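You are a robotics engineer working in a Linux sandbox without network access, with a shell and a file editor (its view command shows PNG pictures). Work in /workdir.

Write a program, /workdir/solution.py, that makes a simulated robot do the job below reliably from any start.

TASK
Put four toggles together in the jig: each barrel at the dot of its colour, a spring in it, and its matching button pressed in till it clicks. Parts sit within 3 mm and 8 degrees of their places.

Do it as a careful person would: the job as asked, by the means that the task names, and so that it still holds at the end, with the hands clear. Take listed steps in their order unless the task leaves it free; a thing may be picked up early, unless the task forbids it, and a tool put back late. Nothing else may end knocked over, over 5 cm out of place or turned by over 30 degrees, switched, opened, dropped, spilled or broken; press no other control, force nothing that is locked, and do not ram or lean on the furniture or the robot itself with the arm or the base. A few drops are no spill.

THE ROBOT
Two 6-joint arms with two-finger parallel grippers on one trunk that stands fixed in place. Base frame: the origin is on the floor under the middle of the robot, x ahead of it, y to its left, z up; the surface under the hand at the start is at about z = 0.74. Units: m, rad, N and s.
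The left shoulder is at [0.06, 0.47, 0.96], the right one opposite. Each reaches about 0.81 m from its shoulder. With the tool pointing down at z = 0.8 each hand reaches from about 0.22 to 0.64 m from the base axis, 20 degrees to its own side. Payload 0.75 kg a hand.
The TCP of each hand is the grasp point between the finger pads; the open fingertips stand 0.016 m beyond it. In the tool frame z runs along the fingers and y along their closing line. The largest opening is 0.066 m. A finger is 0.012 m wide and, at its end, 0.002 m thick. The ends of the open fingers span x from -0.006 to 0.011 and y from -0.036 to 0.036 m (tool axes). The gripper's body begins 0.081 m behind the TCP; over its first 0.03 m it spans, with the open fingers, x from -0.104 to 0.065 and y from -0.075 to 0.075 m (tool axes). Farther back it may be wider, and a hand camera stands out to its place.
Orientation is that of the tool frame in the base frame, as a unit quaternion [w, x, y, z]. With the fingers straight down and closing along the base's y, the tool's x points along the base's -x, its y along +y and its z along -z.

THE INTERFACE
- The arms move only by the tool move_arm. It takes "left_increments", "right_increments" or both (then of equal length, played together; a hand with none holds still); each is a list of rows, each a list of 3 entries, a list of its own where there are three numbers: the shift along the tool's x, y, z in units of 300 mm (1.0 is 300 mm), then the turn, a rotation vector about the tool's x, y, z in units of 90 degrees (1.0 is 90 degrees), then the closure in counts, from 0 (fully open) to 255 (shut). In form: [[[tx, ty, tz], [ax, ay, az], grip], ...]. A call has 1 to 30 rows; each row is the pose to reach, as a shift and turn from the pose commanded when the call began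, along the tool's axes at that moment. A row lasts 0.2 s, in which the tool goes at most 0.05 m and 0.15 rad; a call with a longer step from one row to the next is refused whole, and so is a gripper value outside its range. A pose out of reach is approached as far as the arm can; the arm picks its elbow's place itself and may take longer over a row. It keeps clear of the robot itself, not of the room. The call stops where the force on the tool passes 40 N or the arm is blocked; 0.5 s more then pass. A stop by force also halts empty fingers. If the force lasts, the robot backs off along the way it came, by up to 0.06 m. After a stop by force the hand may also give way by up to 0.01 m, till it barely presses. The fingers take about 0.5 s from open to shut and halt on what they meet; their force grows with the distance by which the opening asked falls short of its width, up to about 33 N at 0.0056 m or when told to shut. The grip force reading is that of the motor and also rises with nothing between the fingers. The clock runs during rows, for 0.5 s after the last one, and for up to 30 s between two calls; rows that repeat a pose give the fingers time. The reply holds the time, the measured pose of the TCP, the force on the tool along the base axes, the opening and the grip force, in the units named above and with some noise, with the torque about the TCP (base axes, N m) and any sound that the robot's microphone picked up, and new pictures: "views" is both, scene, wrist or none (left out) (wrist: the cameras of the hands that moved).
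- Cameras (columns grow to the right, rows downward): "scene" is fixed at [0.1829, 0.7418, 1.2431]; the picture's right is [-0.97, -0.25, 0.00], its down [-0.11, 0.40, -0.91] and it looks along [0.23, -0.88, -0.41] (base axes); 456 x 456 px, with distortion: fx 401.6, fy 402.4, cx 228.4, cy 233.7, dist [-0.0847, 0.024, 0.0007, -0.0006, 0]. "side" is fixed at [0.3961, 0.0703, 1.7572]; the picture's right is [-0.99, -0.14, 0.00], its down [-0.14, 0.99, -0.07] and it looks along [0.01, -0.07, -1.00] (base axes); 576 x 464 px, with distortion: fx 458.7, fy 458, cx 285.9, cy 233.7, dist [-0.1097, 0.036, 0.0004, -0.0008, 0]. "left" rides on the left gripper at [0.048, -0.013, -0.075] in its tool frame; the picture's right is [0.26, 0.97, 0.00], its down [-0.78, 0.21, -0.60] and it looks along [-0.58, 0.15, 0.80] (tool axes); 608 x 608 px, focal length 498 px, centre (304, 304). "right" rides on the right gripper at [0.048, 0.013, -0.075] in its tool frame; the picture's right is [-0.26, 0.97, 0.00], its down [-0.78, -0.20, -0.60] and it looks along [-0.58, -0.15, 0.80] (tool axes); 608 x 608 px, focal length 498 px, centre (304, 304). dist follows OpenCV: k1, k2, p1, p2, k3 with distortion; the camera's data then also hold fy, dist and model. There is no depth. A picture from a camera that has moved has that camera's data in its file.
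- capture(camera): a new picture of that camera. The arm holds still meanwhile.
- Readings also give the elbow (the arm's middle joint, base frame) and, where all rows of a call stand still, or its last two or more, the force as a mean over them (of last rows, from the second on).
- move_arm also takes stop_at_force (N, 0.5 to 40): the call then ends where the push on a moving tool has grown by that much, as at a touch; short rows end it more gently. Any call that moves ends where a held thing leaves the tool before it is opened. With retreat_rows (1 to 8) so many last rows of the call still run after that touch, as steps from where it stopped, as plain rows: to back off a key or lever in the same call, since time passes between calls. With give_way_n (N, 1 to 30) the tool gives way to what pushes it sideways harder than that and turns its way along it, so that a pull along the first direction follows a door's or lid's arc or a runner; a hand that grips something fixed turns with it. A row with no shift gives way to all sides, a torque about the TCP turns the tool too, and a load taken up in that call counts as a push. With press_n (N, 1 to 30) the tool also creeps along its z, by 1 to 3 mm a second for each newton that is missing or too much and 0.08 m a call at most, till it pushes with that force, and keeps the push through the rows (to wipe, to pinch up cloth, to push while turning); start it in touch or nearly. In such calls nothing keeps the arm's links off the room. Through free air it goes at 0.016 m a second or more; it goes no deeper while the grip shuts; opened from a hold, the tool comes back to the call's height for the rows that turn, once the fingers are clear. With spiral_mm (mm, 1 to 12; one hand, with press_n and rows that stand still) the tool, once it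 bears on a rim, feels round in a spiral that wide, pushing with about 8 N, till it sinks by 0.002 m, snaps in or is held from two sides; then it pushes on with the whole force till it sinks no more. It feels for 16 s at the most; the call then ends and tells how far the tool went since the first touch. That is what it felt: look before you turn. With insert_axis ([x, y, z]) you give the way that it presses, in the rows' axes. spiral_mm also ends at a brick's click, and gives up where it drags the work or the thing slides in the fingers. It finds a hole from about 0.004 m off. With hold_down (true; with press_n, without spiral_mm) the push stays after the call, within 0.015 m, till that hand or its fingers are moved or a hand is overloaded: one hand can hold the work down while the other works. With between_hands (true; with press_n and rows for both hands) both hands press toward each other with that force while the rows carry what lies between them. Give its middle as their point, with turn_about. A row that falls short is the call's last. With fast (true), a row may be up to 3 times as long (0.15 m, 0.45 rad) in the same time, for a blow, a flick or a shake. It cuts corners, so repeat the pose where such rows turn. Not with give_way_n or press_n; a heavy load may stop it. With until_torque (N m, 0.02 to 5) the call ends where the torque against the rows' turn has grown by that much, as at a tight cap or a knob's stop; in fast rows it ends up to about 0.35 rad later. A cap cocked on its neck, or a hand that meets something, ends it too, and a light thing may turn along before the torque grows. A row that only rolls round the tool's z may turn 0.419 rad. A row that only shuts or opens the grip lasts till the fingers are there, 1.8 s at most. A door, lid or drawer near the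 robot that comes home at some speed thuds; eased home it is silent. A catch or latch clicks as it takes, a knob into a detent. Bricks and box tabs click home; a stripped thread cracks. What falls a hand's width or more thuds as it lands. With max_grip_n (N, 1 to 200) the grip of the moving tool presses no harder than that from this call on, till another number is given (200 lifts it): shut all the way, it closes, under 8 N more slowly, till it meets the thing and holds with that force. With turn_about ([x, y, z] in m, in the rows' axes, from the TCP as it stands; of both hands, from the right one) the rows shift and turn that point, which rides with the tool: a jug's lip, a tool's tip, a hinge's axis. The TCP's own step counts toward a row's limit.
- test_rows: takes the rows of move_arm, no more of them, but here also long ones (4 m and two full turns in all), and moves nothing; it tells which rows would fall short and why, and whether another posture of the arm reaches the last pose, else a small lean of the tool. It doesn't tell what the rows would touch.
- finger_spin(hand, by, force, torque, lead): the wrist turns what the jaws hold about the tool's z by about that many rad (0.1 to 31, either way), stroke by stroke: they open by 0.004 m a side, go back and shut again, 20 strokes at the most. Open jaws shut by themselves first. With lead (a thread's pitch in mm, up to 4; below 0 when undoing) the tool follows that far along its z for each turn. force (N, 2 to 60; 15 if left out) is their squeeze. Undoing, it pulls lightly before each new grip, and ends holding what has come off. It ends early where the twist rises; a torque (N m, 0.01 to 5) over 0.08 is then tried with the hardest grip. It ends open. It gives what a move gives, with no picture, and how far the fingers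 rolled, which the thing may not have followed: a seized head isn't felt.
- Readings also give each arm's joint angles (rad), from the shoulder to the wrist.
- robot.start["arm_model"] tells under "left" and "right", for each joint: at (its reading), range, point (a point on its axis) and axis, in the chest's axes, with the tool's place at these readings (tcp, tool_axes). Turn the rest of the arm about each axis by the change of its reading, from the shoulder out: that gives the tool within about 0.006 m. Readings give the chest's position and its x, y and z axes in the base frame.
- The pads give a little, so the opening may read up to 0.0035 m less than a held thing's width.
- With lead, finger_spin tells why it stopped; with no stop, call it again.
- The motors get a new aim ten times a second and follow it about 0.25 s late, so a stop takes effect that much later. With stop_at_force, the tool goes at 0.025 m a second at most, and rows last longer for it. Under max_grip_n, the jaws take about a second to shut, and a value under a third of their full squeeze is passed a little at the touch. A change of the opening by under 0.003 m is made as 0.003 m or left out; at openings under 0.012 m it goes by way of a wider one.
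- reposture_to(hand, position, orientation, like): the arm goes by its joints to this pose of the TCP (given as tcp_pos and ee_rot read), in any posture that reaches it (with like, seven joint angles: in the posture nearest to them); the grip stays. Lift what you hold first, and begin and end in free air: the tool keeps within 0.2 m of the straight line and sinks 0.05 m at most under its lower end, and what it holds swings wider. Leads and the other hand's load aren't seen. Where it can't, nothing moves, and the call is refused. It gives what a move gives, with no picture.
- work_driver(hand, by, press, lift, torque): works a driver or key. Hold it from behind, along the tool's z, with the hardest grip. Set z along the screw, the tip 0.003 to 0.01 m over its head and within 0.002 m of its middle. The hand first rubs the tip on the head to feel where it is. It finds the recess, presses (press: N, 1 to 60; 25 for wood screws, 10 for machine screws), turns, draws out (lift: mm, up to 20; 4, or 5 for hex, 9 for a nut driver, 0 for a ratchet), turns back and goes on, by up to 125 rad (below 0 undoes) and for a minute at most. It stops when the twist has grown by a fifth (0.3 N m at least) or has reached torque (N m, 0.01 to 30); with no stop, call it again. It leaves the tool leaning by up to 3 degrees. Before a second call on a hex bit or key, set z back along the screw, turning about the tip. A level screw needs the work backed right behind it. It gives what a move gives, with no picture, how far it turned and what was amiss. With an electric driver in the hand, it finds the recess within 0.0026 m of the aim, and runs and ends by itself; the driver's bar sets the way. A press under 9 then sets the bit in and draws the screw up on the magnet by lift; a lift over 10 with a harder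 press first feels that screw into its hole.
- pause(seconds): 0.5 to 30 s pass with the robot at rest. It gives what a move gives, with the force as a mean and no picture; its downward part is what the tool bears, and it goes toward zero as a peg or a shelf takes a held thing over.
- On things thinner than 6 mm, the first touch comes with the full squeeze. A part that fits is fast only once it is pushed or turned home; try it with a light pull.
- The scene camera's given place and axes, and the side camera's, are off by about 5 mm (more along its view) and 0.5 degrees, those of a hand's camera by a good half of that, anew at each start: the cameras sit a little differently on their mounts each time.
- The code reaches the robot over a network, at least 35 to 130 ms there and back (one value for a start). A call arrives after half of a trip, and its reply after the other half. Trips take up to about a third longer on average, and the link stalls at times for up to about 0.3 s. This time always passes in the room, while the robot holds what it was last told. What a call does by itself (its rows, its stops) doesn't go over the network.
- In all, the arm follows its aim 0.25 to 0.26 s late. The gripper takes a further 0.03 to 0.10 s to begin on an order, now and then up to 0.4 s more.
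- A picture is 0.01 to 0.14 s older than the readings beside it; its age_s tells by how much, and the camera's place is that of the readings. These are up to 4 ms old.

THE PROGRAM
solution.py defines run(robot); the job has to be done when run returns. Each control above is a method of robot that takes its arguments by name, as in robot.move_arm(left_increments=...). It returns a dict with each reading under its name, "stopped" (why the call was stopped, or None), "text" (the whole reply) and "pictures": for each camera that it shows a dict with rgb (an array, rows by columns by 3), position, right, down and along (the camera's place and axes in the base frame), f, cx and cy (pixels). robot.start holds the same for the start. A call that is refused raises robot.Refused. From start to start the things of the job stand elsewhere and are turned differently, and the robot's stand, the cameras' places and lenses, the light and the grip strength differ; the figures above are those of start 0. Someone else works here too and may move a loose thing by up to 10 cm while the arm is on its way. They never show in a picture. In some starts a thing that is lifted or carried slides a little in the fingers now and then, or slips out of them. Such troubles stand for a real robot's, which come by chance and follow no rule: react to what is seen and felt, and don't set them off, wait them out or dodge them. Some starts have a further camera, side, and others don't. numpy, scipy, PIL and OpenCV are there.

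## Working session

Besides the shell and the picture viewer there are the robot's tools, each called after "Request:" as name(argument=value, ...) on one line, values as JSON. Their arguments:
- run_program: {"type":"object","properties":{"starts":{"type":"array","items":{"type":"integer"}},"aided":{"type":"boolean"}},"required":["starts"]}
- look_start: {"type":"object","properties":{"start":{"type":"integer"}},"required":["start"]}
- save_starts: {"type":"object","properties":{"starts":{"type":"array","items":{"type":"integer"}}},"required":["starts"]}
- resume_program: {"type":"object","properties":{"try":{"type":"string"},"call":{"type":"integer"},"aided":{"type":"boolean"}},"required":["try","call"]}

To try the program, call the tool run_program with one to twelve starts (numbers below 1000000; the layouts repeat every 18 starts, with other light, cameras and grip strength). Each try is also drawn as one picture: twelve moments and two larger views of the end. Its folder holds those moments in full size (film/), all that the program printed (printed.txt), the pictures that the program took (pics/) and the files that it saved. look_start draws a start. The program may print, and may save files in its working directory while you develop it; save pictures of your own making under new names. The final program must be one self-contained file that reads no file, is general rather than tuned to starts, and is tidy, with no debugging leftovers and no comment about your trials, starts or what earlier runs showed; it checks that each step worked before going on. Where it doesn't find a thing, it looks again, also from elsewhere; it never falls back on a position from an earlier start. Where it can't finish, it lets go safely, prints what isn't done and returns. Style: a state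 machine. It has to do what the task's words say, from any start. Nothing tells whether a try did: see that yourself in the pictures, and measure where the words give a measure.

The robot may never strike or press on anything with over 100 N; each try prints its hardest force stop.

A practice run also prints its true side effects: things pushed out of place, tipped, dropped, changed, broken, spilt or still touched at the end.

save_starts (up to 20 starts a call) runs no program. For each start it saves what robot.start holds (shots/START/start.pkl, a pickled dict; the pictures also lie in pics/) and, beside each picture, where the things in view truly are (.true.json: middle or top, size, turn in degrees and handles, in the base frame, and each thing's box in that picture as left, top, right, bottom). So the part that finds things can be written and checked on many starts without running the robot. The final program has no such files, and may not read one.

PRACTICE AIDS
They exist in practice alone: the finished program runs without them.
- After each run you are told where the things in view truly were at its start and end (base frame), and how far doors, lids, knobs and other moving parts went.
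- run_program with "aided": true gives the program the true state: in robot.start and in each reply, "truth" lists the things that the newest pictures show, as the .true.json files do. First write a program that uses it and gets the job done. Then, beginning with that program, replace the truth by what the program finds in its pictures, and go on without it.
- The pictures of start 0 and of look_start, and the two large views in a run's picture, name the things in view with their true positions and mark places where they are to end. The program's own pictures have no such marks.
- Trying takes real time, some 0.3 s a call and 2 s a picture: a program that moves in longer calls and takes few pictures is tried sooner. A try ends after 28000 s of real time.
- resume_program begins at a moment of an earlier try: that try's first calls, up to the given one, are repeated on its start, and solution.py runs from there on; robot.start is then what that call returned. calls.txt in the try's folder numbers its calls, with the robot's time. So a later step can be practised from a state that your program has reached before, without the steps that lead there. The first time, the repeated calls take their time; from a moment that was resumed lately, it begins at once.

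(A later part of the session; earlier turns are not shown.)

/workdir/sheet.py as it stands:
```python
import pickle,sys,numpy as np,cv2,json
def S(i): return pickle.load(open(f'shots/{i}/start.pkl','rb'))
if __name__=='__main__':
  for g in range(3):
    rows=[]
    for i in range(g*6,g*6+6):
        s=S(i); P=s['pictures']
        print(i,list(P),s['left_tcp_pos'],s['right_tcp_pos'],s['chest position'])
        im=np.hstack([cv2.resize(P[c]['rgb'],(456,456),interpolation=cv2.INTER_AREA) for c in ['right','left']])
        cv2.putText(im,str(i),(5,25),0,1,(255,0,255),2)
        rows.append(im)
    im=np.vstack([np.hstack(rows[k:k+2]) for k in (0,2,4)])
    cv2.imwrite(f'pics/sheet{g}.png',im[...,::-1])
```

View /workdir/pics/top0.png

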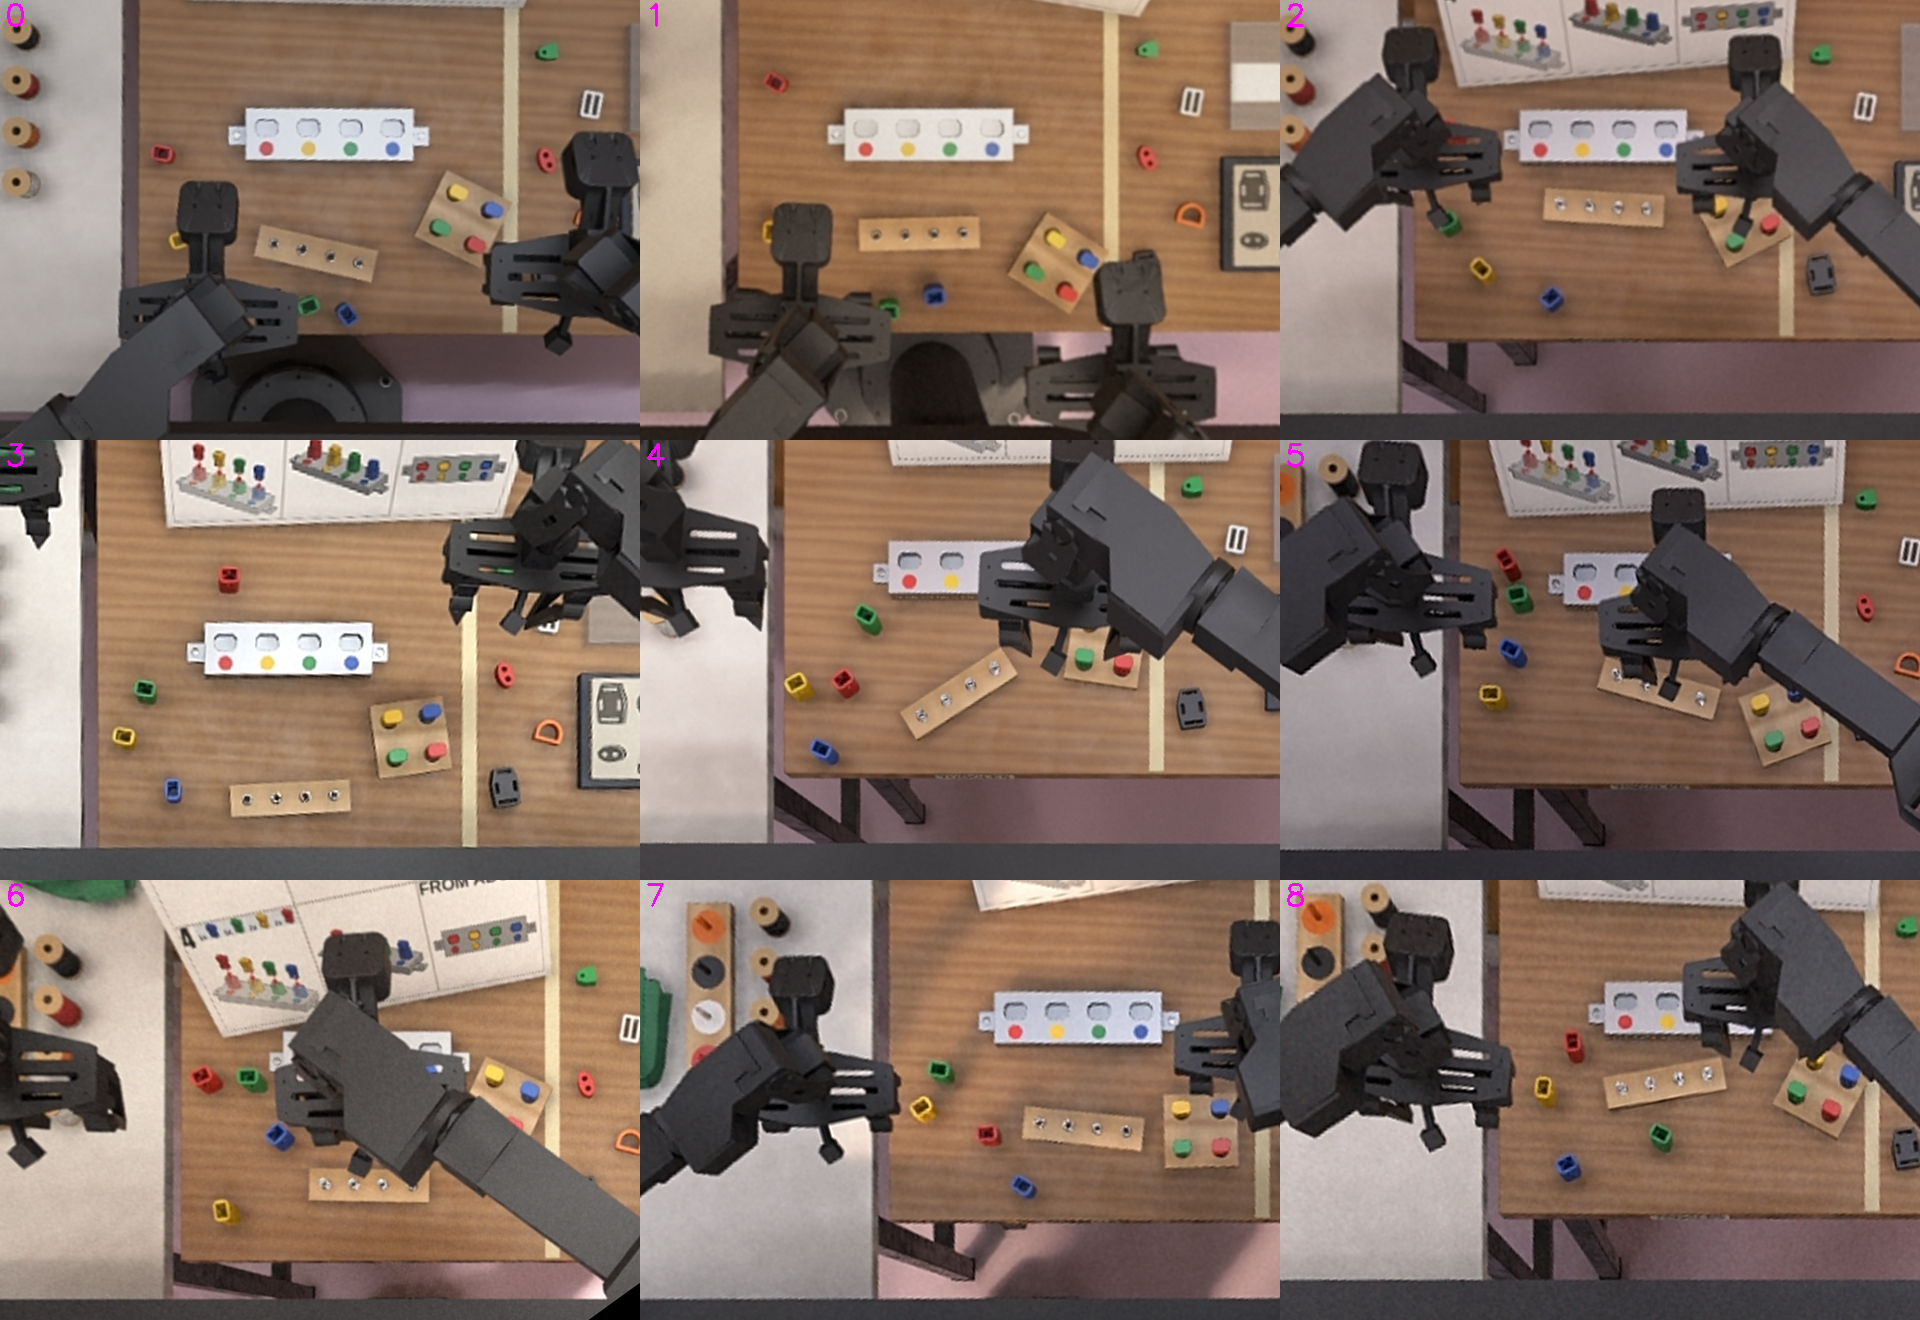

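View /workdir/pics/top1.png

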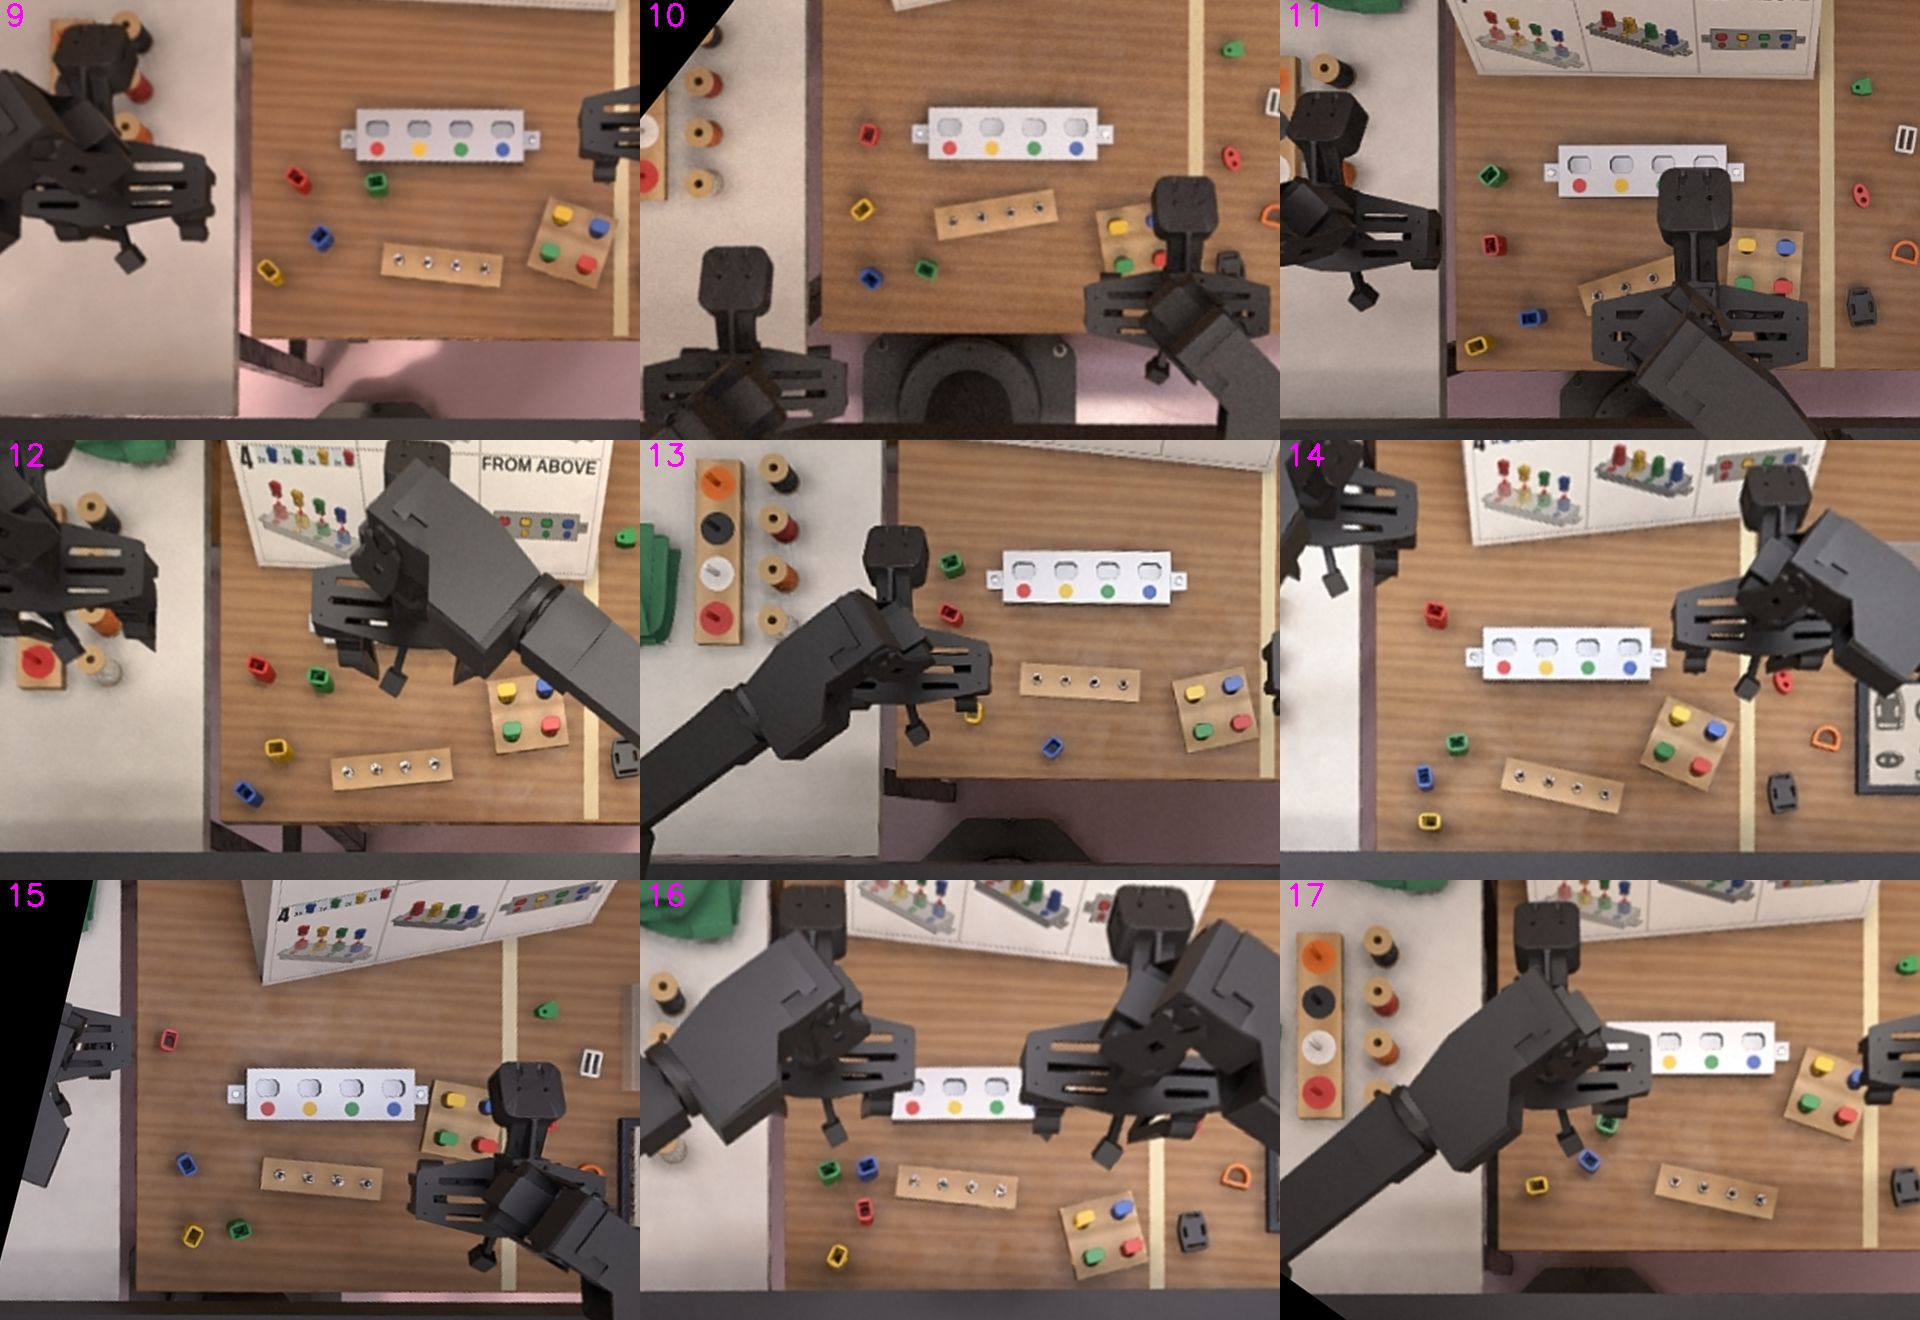

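```bash
cd /workdir; cat > devlib.py <<'E'
import numpy as np, pickle, time
from scipy.spatial.transform import Rotation as Rot
np.set_printoptions(precision=4,suppress=True,linewidth=200)
DOWN=np.array([[-1.,0,0],[0,1,0],[0,0,-1]])
def Rq(q): return Rot.from_quat([q[1],q[2],q[3],q[0]]).as_matrix()
def Rz(d): return Rot.from_euler('z',d,degrees=True).as_matrix()
def Ry(d): return Rot.from_euler('y',d,degrees=True).as_matrix()
def Rx(d): return Rot.from_euler('x',d,degrees=True).as_matrix()
LOG=[]
class Arm:
    def __init__(s,robot,h):
        s.r=robot; s.h=h; s.last=robot.start
        s.cp=np.array(s.last[h+'_tcp_pos']); s.cR=Rq(s.last[h+'_ee_rot']); s.g=0
    @property
    def p(s): return np.array(s.last[s.h+'_tcp_pos'])
    @property
    def R(s): return Rq(s.last[s.h+'_ee_rot'])
    def go(s,p=None,R=None,g=None,step=0.03,hold=1,tag='',**kw):
        p=s.cp if p is None else np.array(p,float); R=s.cR if R is None else R
        if g is not None: s.g=g
        d=s.cR.T@(p-s.cp); w=Rot.from_matrix(s.cR.T@R).as_rotvec()
        n=int(max(1,np.ceil(np.linalg.norm(d)/step),np.ceil(np.linalg.norm(w)/0.12)))
        n=min(n,30-hold)
        rows=[[list(d*min(1,k/n)/0.3),list(w*min(1,k/n)/(np.pi/2)),int(s.g)] for k in range(1,n+1+hold)]
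        o=s.r.move_arm(**{s.h+'_increments':rows},**kw)
        s.last=o; s.cp=p; s.cR=R
        print(tag,s.h,'t%.1f'%o['time'],'cmd',p,'err mm',(s.p-p)*1e3,'rot',np.degrees(Rot.from_matrix(s.R@R.T).as_rotvec()).round(2),'F',o[s.h+'_ft_force'],'w',o[s.h+'_gripper_width'],o[s.h+'_gripper_force'],o['stopped'] or '')
        LOG.append(dict(tag=tag,h=s.h,cp=p,cR=R,o=o))
        return o
    def snap(s,tag=''):
        o=s.r.capture(camera=s.h)
        LOG.append(dict(tag=tag,h=s.h,cp=s.cp,cR=s.cR,o=o,last=s.last))
        return o
def dump(): pickle.dump(LOG,open('log.pkl','wb'))
E
cat devlib.py > solution.py; cat >> solution.py <<'E'
def run(robot):
    L=Arm(robot,'left'); R=Arm(robot,'right')
    R.go([0.35,-0.3,1.0],DOWN)
    L.go([0.399,0.172,0.90],DOWN,views='wrist',tag='yb')
    L.go([0.399,0.172,0.83],DOWN,views='wrist',tag='yb')
    o=L.go([0.399,0.172,0.80],Rz(20)@DOWN,views='wrist',tag='yb'); print(o['text'])
    L.go([0.399,0.172,0.80],Rz(70)@DOWN,views='wrist',tag='yb')
    L.go([0.399,0.172,0.86],DOWN)
    L.go([0.53,0.0,0.86],DOWN,views='wrist',tag='jig')
    L.go([0.53,0.0,0.80],DOWN,views='wrist',tag='jig')
    L.go(g=160,hold=4,views='wrist',tag='jig')
    L.go(g=255,hold=4,views='wrist',tag='jig')
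    L.go([0.387,0.023,0.80],DOWN,g=100,views='wrist',tag='spr')
    L.go([0.5,0.0,0.95],Ry(-25)@DOWN,g=0,views='wrist',tag='card')
    L.go([0.35,0.3,1.0],DOWN)
    R.go([0.426,-0.178,0.86],Rz(-26)@DOWN,views='wrist',tag='but')
    R.go([0.415,-0.146,0.80],Rz(-26)@DOWN,views='wrist',tag='but')
    R.go([0.415,-0.146,0.81],Rz(-26)@Ry(-25)@DOWN,views='wrist',tag='but')
    R.go([0.45,-0.1,0.9],DOWN)
    R.go([0.53,0.0,0.82],DOWN,views='wrist',tag='jig')
    o=R.snap(); print(o.keys(), o['text'])
    dump()
E
```

```text
(no output)
```

Request:
run_program(starts=[0], aided=true)

```text
start 0: the program ran to its end; ended at 34 s after 19 calls; force stops 0; side effects: none; picture: runs/002_start0/film.png
truly, at the start (base frame, m): red toggle barrel middle [0.504, 0.196, 0.757], turned -98.0 degrees; toggle spring middle [0.394, 0.058, 0.753], turned -102.0 degrees; yellow toggle barrel middle [0.399, 0.172, 0.757], turned -70.0 degrees; toggle spring middle [0.387, 0.023, 0.753], turned -102.0 degrees; green toggle barrel middle [0.318, 0.016, 0.757], turned -69.0 degrees; toggle spring middle [0.379, -0.012, 0.753], turned -102.0 degrees; blue toggle barrel middle [0.308, -0.032, 0.757], turned 36.0 degrees; toggle spring middle [0.371, -0.047, 0.753], turned -102.0 degrees; red toggle button middle [0.394, -0.189, 0.759], turned -116.0 degrees; yellow toggle button middle [0.458, -0.167, 0.759], turned -116.0 degrees; green toggle button middle [0.415, -0.146, 0.759], turned -116.0 degrees; blue toggle button middle [0.437, -0.21, 0.759], turned -116.0 degrees; spring holder middle [0.383, 0.005, 0.744], turned -102.0 degrees; button holder middle [0.426, -0.178, 0.745], turned -116.0 degrees; strap buckle middle [0.36, -0.282, 0.746], turned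 -82.0 degrees; oval cord lock middle [0.5, -0.282, 0.746], turned -160.0 degrees
truly, at the end (base frame, m): red toggle barrel middle [0.504, 0.196, 0.757], turned -98.0 degrees; toggle spring middle [0.394, 0.058, 0.753], turned -102.0 degrees; yellow toggle barrel middle [0.399, 0.172, 0.757], turned -70.0 degrees; toggle spring middle [0.387, 0.023, 0.753], turned -102.0 degrees; green toggle barrel middle [0.318, 0.016, 0.757], turned -69.0 degrees; toggle spring middle [0.379, -0.012, 0.753], turned -102.0 degrees; blue toggle barrel middle [0.308, -0.032, 0.757], turned 36.0 degrees; toggle spring middle [0.371, -0.047, 0.753], turned -102.0 degrees; red toggle button middle [0.394, -0.189, 0.759], turned -116.0 degrees; yellow toggle button middle [0.458, -0.167, 0.759], turned -116.0 degrees; green toggle button middle [0.415, -0.146, 0.759], turned -116.0 degrees; blue toggle button middle [0.437, -0.21, 0.759], turned -116.0 degrees; spring holder middle [0.383, 0.005, 0.744], turned -102.0 degrees; button holder middle [0.426, -0.178, 0.745], turned -116.0 degrees; oval cord lock middle [0.5, -0.282, 0.746], turned -160.0 degrees; white cord reel middle [0.468, 0.37, 0.761], turned -90.0 degrees
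 6.2
left_tcp_pos: [0.4015, 0.1704, 0.8055]
left_ee_rot: [0.0, -0.173, 0.985, -0.004]
left_ft_force: [0.2, -0.3, 1.4]
left_moment: [0.09, 0.08, -0.03]
left_gripper_width: 0.066
left_gripper_force: 0.0
left_joint angles: [0.717, 0.564, 0.0, 1.635, 0.007, 0.937, 1.061]
left_elbow: [0.2189, 0.3309, 1.1819]
right_tcp_pos: [0.3527, -0.3005, 0.9998]
right_ee_rot: [-0.004, 0.0, 1.0, -0.002]
right_ft_force: [3.5, 0.8, 0.8]
right_moment: [0.0, 0.0, -0.05]
right_gripper_width: 0.066
right_gripper_force: 0.1
right_joint angles: [0.524, -0.042, 0.0, 1.824, 0.0, 1.37, 0.524]
right_elbow: [0.1001, -0.4469, 1.2619]
left joints allow a turn about the tool's z of: [4.014, -1.92]
chest position: [0.0, -0.0, 0.9599]
chest axes: [[1.0, 0.0, 0.0], [0.0, 1.0, 0.0], [0.0, 0.0, 1.0]]
yb left t8.6 cmd [0.399 0.172 0.8  ] err mm [ 1.5 -1.5  3.7] rot [-0.38 -0.26  0.05] F [0.3, -0.3, 1.4] w 0.066 0.1 
 left t11.6 cmd [0.399 0.172 0.86 ] err mm [-3.7  2.3 -9.2] rot [0.57 1.03 0.23] F [-0.4, 0.1, -3.4] w 0.066 0.0 
jig left t13.4 cmd [0.53 0.   0.86] err mm [-41.3  57.3  -5.5] rot [0.46 0.69 0.  ] F [-0.6, 0.8, 1.3] w 0.066 0.0 
jig left t14.7 cmd [0.53 0.   0.8 ] err mm [-41.2  57.2   2.5] rot [0.11 0.34 0.11] F [-6.3, 6.7, 1.8] w 0.066 0.0 
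jig left t16.5 cmd [0.53 0.   0.8 ] err mm [-40.   55.7   2.5] rot [0.   0.34 0.11] F [-6.7, 5.6, 1.0] w 0.025 0.1 
jig left t18.2 cmd [0.53 0.   0.8 ] err mm [-40.   55.7   2.4] rot [0.   0.34 0.11] F [-5.1, 4.2, 0.5] w 0.0 25.9 
spr left t20.0 cmd [0.387 0.023 0.8  ] err mm [-43.4  56.7  -8.4] rot [0.92 0.8  0.  ] F [2.8, -4.7, -1.6] w 0.04 0.1 
card left t22.2 cmd [0.5  0.   0.95] err mm [-46.6  54.2  -8.2] rot [ 0.61  0.76 -0.1 ] F [-1.8, 2.3, -2.4] w 0.066 0.0 
 left t25.4 cmd [0.35 0.3  1.  ] err mm [-40.2  53.8  -1.4] rot [-0.34 -0.23  0.23] F [3.3, -2.3, 0.1] w 0.066 0.1 
but right t27.6 cmd [ 0.426 -0.178  0.86 ] err mm [-2.6 -1.6  2. ] rot [-0.11  0.03  0.35] F [-2.8, -3.3, 1.4] w 0.066 0.1 
but right t29.0 cmd [ 0.415 -0.146  0.8  ] err mm [-1.5 -0.6  1.6] rot [-0.28  0.3   0.35] F [-3.1, -3.4, 1.3] w 0.066 0.1 
but right t30.6 cmd [ 0.415 -0.146  0.81 ] err mm [ 0.3  0.7 -6.9] rot [-0.62  0.75  0.15] F [3.1, 4.3, -1.6] w 0.066 0.1 
 right t32.6 cmd [ 0.45 -0.1   0.9 ] err mm [-0.3 -1.8  1.3] rot [-0.11  0.11  0.11] F [-4.0, -5.1, -0.1] w 0.066 0.0 
jig right t33.9 cmd [0.53 0.   0.82] err mm [-41.8 -56.2  45.2] rot [-0.23  0.23  0.23] F [-0.9, -1.8, -0.4] w 0.066 0.1 
dict_keys(['stopped', 'text', 'taken', 'truth', 'pictures']) taken
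```

```bash
cd /workdir; ls runs/002_start0 runs/002_start0/pics; head -3 runs/002_start0/printed.txt; python3 - <<'E'
import pickle,numpy as np,cv2
L=pickle.load(open('runs/002_start0/log.pkl','rb'))
ims=[]
for e in L:
    for c,p in e['o'].get('pictures',{}).items():
        ims.append(p['rgb']); print(e['tag'],c,p['rgb'].shape)
cv2.imwrite('pics/a.png',np.vstack([np.hstack(ims[0:3]),np.hstack(ims[3:6])])[...,::-1])
cv2.imwrite('pics/b.png',np.vstack([np.hstack(ims[7:10]),np.hstack(ims[10:13])])[...,::-1])
E
```

```text
runs/002_start0:
calls.txt
film
film.png
log.pkl
pics
printed.txt
solution.py

runs/002_start0/pics:
000_left.json
000_left.png
000_right.json
000_right.png
000_scene.json
000_scene.png
000_side.json
000_side.png
002_left.json
002_left.png
003_left.json
003_left.png
004_left.json
004_left.png
006_left.json
006_left.png
009_left.json
009_left.png
010_left.json
010_left.png
011_left.json
011_left.png
012_left.json
012_left.png
014_left.json
014_left.png
015_left.json
015_left.png
018_right.json
018_right.png
019_right.json
019_right.png
020_right.json
020_right.png
023_right.json
023_right.png
024_right.json
024_right.png
 right t1.6 cmd [ 0.35 -0.3   1.  ] err mm [ 3.2 -0.2 -0.5] rot [-0.34  0.46  0.  ] F [3.1, 2.1, 1.2] w 0.066 0.1 
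yb left t3.4 cmd [0.399 0.172 0.9  ] err mm [1.4 0.9 5.6] rot [-0.34 -0.46  0.23] F [0.2, -0.3, 1.3] w 0.066 0.0 
yb left t4.8 cmd [0.399 0.172 0.83 ] err mm [ 2.7 -0.6  7.9] rot [-0.34 -0.46  0.23] F [1.4, -0.1, 2.2] w 0.066 0.1 
yb left (608, 608, 3)
yb left (608, 608, 3)
yb left (608, 608, 3)
yb left (608, 608, 3)
jig left (608, 608, 3)
jig left (608, 608, 3)
jig left (608, 608, 3)
jig left (608, 608, 3)
spr left (608, 608, 3)
card left (608, 608, 3)
but right (608, 608, 3)
but right (608, 608, 3)
but right (608, 608, 3)
jig right (608, 608, 3)
 right (608, 608, 3)
```

View /workdir/pics/a.png

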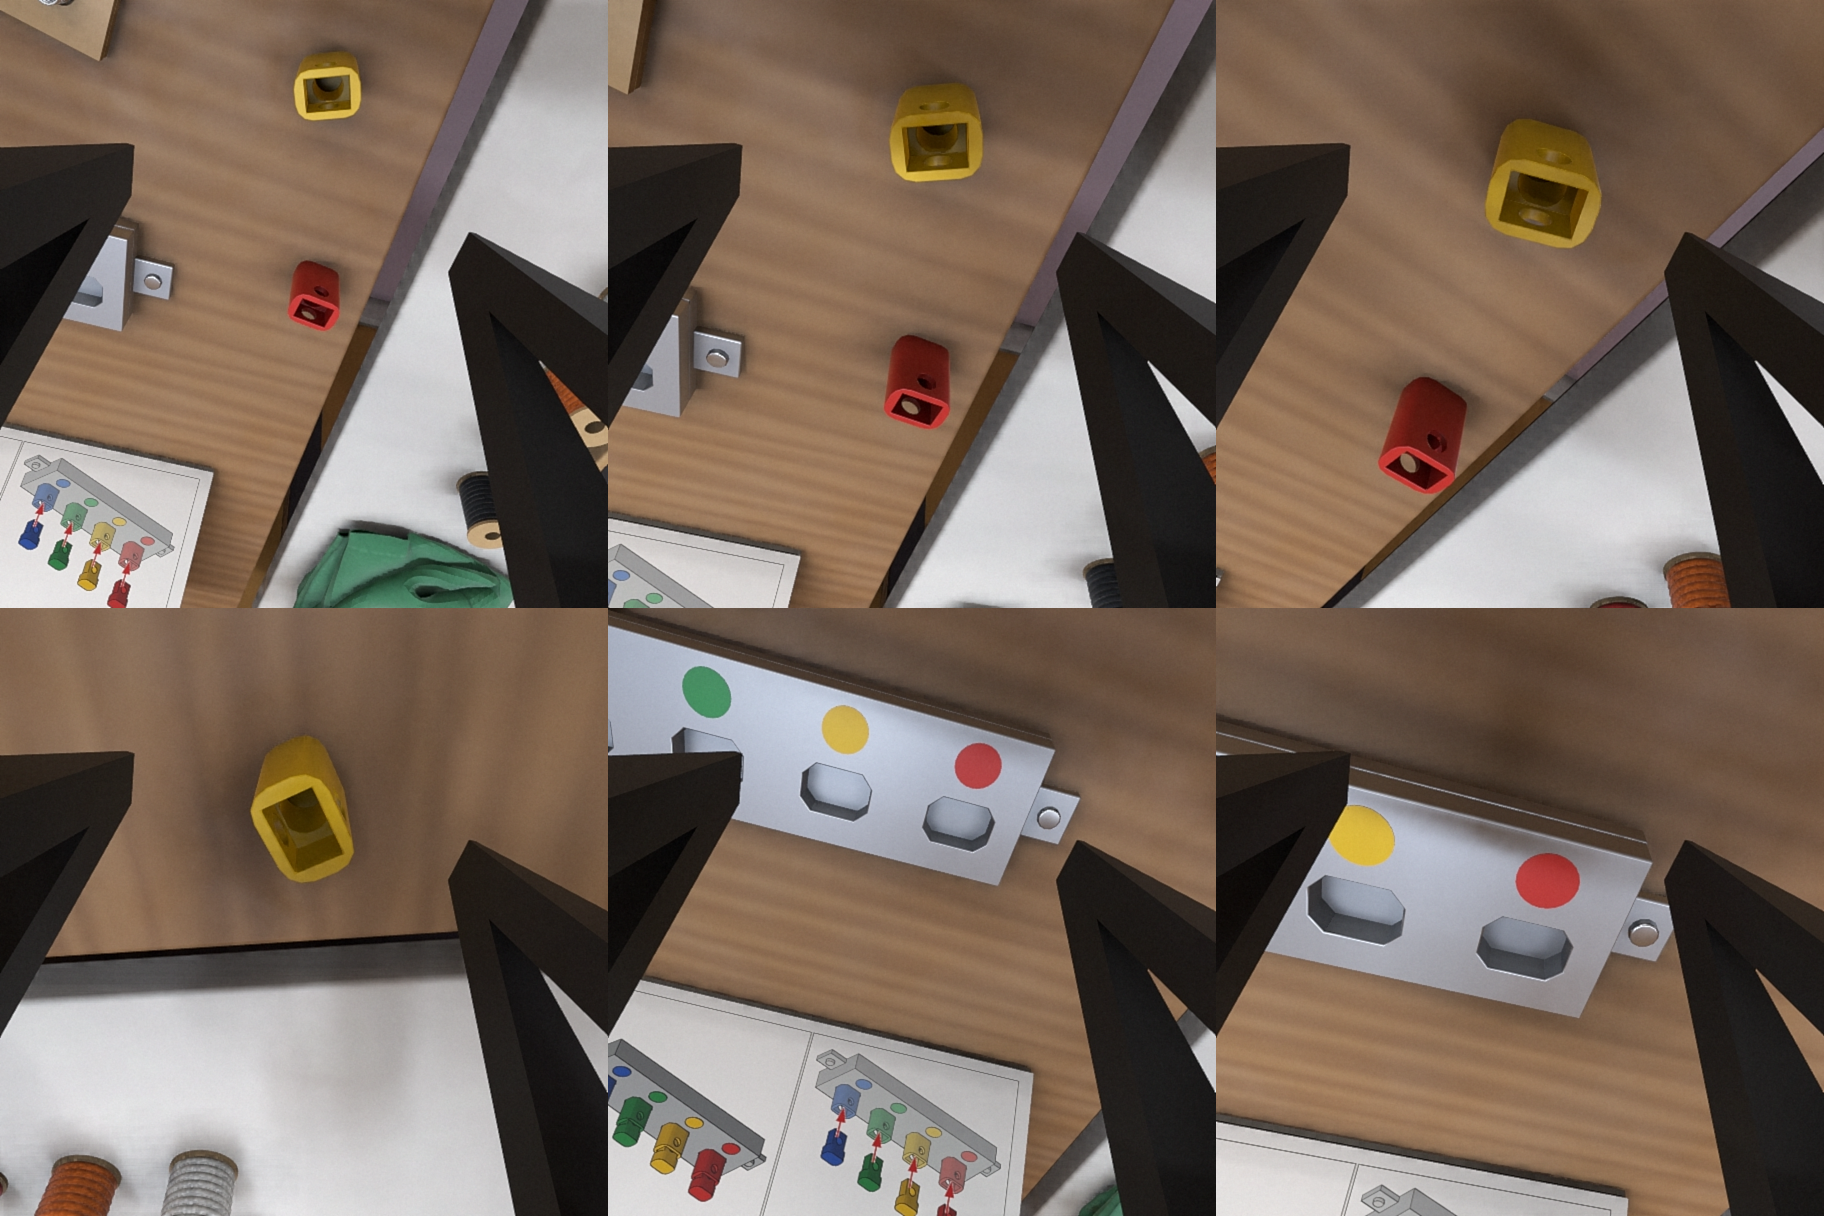

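View /workdir/pics/b.png

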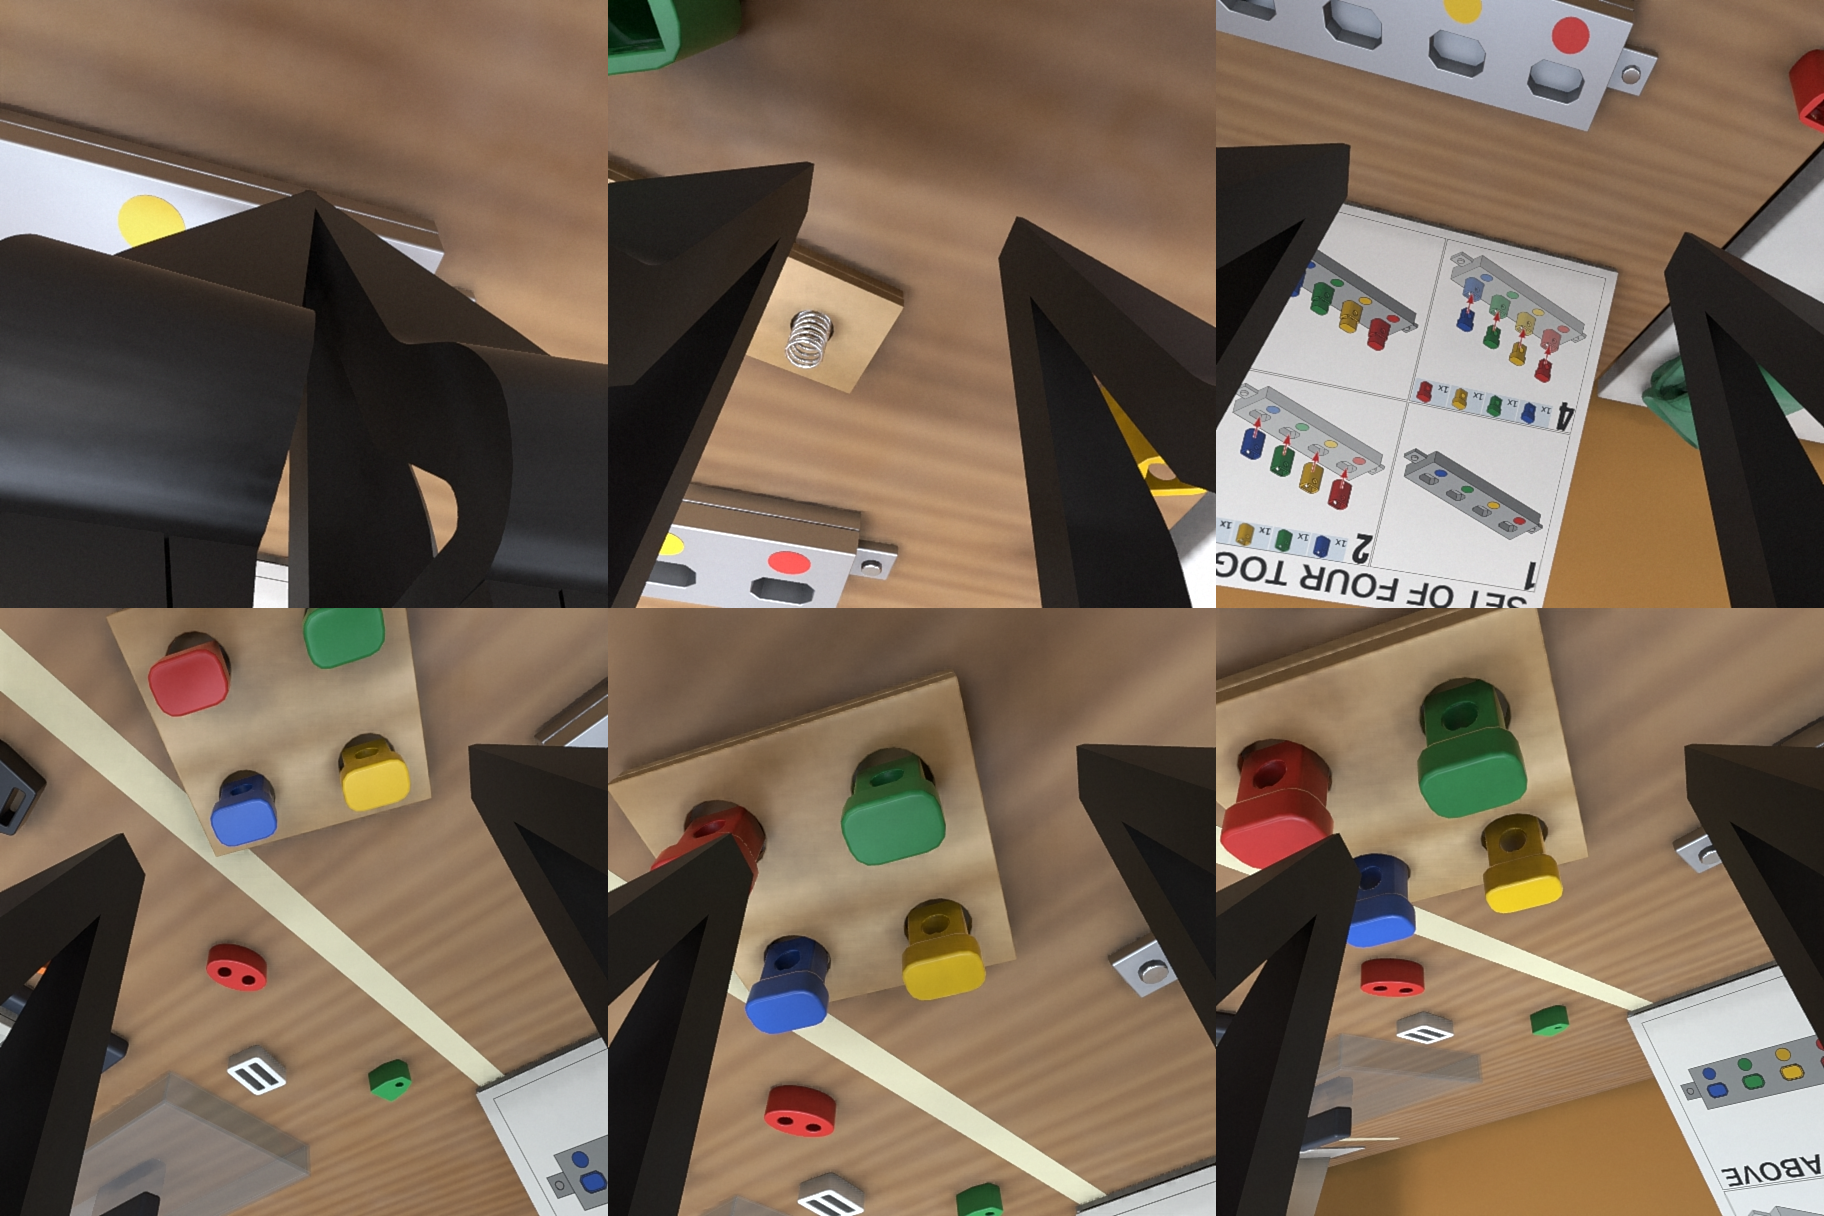

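```bash
cd /workdir; cat > t2.py <<'E'
from devlib import *
from sheet import S
for st in (0,7,13):
  s=S(st)
  for h in ('left','right'):
    m=s['arm_model'][h]
    P=np.array(m['point']);A=np.array(m['axis']);q=np.array(m['at']);t=np.array(m['tcp']);T=np.array(m['tool_axes']).T
    for j in range(7):
        if j==2: continue
        R=Rot.from_rotvec(-q[j]*A[j]/np.linalg.norm(A[j])).as_matrix()
        P[j+1:]=(P[j+1:]-P[j])@R.T+P[j];A[j+1:]=A[j+1:]@R.T;t=R@(t-P[j])+P[j];T=R@T
    if st==0: print(h);print(np.hstack([P,A]))
    print(t,T.ravel())
L=pickle.load(open('runs/002_start0/log.pkl','rb'))
print(L[2]['o'].keys())
print(L[2]['o']['truth'])
E
python3 t2.py; cat runs/002_start0/calls.txt | head -8; cat runs/002_start0/pics/004_left.json
```

```text
left
[[ 0.06    0.47   -0.048   0.      0.     -1.    ]
 [ 0.06    0.47    0.     -0.      1.      0.    ]
 [ 0.06    0.47    0.      0.      0.      0.    ]
 [ 0.1195  0.47    0.3    -0.      1.     -0.    ]
 [ 0.1196  0.47    0.5    -0.0001 -0.     -1.    ]
 [ 0.1196  0.47    0.6001 -0.      1.     -0.    ]
 [ 0.1196  0.47    0.7049 -0.     -0.0001 -1.    ]]
[0.1196 0.47   0.7998] [ 1.      0.0008 -0.0008 -0.0007  1.      0.0001  0.0008 -0.0001  1.    ]
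right
[[ 0.06   -0.47   -0.0481  0.      0.      1.    ]
 [ 0.06   -0.47    0.      0.      1.      0.    ]
 [ 0.06   -0.47    0.      0.      0.      0.    ]
 [ 0.1195 -0.47    0.3     0.      1.      0.    ]
 [ 0.1196 -0.4701  0.5    -0.0001  0.      1.    ]
 [ 0.1195 -0.47    0.5999  0.0001  1.      0.    ]
 [ 0.1194 -0.47    0.7047 -0.0001  0.      1.    ]]
[ 0.1194 -0.47    0.7997] [ 1.     -0.0007 -0.0009  0.0007  1.      0.      0.0009  0.      1.    ]
[0.1194 0.47   0.7997] [ 1.      0.0008 -0.0008 -0.0007  1.      0.      0.0008  0.      1.    ]
[ 0.1194 -0.47    0.7997] [ 1.     -0.0007 -0.0008  0.0007  1.     -0.      0.0008 -0.0001  1.    ]
[0.1195 0.47   0.7999] [ 1.      0.0009 -0.0009 -0.0008  1.     -0.      0.0009 -0.      1.    ]
[ 0.1196 -0.47    0.7998] [ 1.     -0.0007 -0.0007  0.0007  1.      0.0001  0.0008 -0.0001  1.    ]
dict_keys(['stopped', 'text', 'time', 'left_tcp_pos', 'left_ee_rot', 'left_ft_force', 'left_moment', 'left_gripper_width', 'left_gripper_force', 'left_joint angles', 'left_elbow', 'right_tcp_pos', 'right_ee_rot', 'right_ft_force', 'right_moment', 'right_gripper_width', 'right_gripper_force', 'right_joint angles', 'right_elbow', "left joints allow a turn about the tool's z of", 'chest position', 'chest axes', 'truth', 'pictures'])
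[{'name': 'red toggle barrel', 'centre': [0.504, 0.196, 0.757], 'size': [0.026, 0.019, 0.034], 'yaw': -98.0, 'tilt': 0, 'foot_top_z': [0.74, 0.774]}, {'name': 'toggle spring', 'centre': [0.394, 0.058, 0.753], 'size': [0.011, 0.011, 0.017], 'yaw': -102.0, 'tilt': 0, 'foot_top_z': [0.745, 0.762]}, {'name': 'yellow toggle barrel', 'centre': [0.399, 0.172, 0.757], 'size': [0.026, 0.019, 0.034], 'yaw': -70.0, 'tilt': 0, 'foot_top_z': [0.74, 0.774]}, {'name': 'toggle spring', 'centre': [0.387, 0.023, 0.753], 'size': [0.011, 0.011, 0.017], 'yaw': -102.0, 'tilt': 0, 'foot_top_z': [0.745, 0.762]}, {'name': 'green toggle barrel', 'centre': [0.318, 0.016, 0.757], 'size': [0.026, 0.019, 0.034], 'yaw': -69.0, 'tilt': 0, 'foot_top_z': [0.74, 0.774]}, {'name': 'toggle spring', 'centre': [0.379, -0.012, 0.753], 'size': [0.011, 0.011, 0.017], 'yaw': -102.0, 'tilt': 0, 'foot_top_z': [0.745, 0.762]}, {'name': 'blue toggle barrel', 'centre': [0.308, -0.032, 0.757], 'size': [0.026, 0.019, 0.034], 'yaw': 36.0, 'tilt': 0, 'foot_top_z': [0.74, 0.774]}, {'name': 'toggle spring', 'centre': [0.371, -0.047, 0.753], 'size': [0.011, 0.011, 0.017], 'yaw': -102.0, 'tilt': 0, 'foot_top_z': [0.745, 0.762]}, {'name': 'red toggle button', 'centre': [0.394, -0.189, 0.759], 'size': [0.023, 0.016, 0.028], 'yaw': -116.0, 'tilt': 0, 'foot_top_z': [0.745, 0.773]}, {'name': 'yellow toggle button', 'centre': [0.458, -0.167, 0.759], 'size': [0.023, 0.016, 0.028], 'yaw': -116.0, 'tilt': 0, 'foot_top_z': [0.745, 0.773]}, {'name': 'green toggle button', 'centre': [0.415, -0.146, 0.759], 'size': [0.023, 0.016, 0.028], 'yaw': -116.0, 'tilt': 0, 'foot_top_z': [0.745, 0.773]}, {'name': 'blue toggle button', 'centre': [0.437, -0.21, 0.759], 'size': [0.023, 0.016, 0.028], 'yaw': -116.0, 'tilt': 0, 'foot_top_z': [0.745, 0.773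]}, {'name': 'spring holder', 'centre': [0.383, 0.005, 0.744], 'size': [0.15, 0.04, 0.009], 'yaw': -102.0, 'tilt': 0, 'foot_top_z': [0.74, 0.749]}, {'name': 'white cord reel', 'centre': [0.468, 0.37, 0.761], 'size': [0.035, 0.035, 0.042], 'yaw': -90.0, 'tilt': 0, 'foot_top_z': [0.74, 0.782]}, {'name': 'orange cord reel', 'centre': [0.529, 0.37, 0.761], 'size': [0.035, 0.035, 0.042], 'yaw': -90.0, 'tilt': 0, 'foot_top_z': [0.74, 0.782]}, {'name': 'strap buckle', 'centre': [0.36, -0.282, 0.746], 'size': [0.034, 0.048, 0.012], 'yaw': -82.0, 'tilt': 0, 'foot_top_z': [0.74, 0.752]}]
1 1.6 s move_arm
2 3.4 s move_arm
3 4.8 s move_arm
4 6.2 s move_arm
5 8.6 s move_arm
6 11.6 s move_arm
7 13.4 s move_arm
8 14.7 s move_arm
{"position": [0.36, 0.1421, 0.8804], "right": [-0.5699, 0.8217, -0.0068], "down": [0.6586, 0.4617, 0.5942], "along": [0.4914, 0.3342, -0.8043], "f": 498.0, "cx": 304.0, "cy": 304.0, "age_s": 0.022}
```

```bash
cd /workdir; cat >> devlib.py <<'E'
L1=np.hypot(0.0595,0.3); BETA=np.arctan2(0.0595,0.3); L2=0.3; L3=0.2
SH={'left':np.array([0.06,0.47,0.96]),'right':np.array([0.06,-0.47,0.96])}
SG={'left':np.array([-1,1,1,-1,1,-1.]),'right':np.ones(6)}
def rz(a): c,s=np.cos(a),np.sin(a); return np.array([[c,-s,0],[s,c,0],[0,0,1]])
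def ry(a): c,s=np.cos(a),np.sin(a); return np.array([[c,0,s],[0,1,0],[-s,0,c]])
def fk(h,q):
    q=np.asarray(q)*SG[h]; A=rz(q[0])@ry(q[1]); p=SH[h]+A@[0.0595,0,0.3]; A=A@ry(q[2]); p=p+A[:,2]*L2
    A=A@rz(q[3])@ry(q[4])@rz(q[5]); return p+A[:,2]*L3,A
def ik(h,p,R):
    W=np.asarray(p)-R[:,2]*L3-SH[h]; D=np.linalg.norm(W)
    c=(D*D-L1*L1-L2*L2)/(2*L1*L2)
    if c>1: return None
    e=np.arccos(c); f=np.arctan2(W[1],W[0]); up=np.arctan2(np.hypot(W[0],W[1]),W[2])-np.arctan2(L2*np.sin(e),L1+L2*np.cos(e))
    M=(rz(f)@ry(up+e)).T@R
    return np.array([f,up-BETA,e+BETA,np.arctan2(M[1,2],M[0,2]),np.arccos(M[2,2]),np.arctan2(M[2,1],-M[2,0])])*SG[h]
def qread(o,h): return np.delete(np.array(o[h+'_joint angles']),2)
def camlook(h,target,R,dist):
    """TCP position that puts target on the camera's axis at dist"""
    s=-1 if h=='left' else 1
    c=np.array([0.048,0.013*s,-0.075]); a=np.array([-0.58,-0.15*s,0.80]); a/=np.linalg.norm(a)
    return np.asarray(target)-R@(c+a*dist)
E
cat devlib.py > solution.py; cat >> solution.py <<'E'
def run(robot):
    L=Arm(robot,'left'); R=Arm(robot,'right')
    R.go([0.35,-0.35,1.0],DOWN)
    for p0,R0 in (([0.40,0.15,0.83],DOWN),([0.53,0.02,0.83],Ry(-45)@DOWN)):
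        L.go(p0,R0,tag='base')
        for k in range(3):
            o=robot.pause(seconds=0.5); L.last=o; print(L.p,o['left_ft_force'])
        for ax in range(3):
            for d in list(range(1,13,1))+list(range(11,-13,-1))+[-8,-4,0]:
                p=np.array(p0,float); p[ax]+=d*1e-3
                L.go(p,R0,hold=1,tag=f'ax{ax}')
    dump()
E
```

```text
(no output)
```

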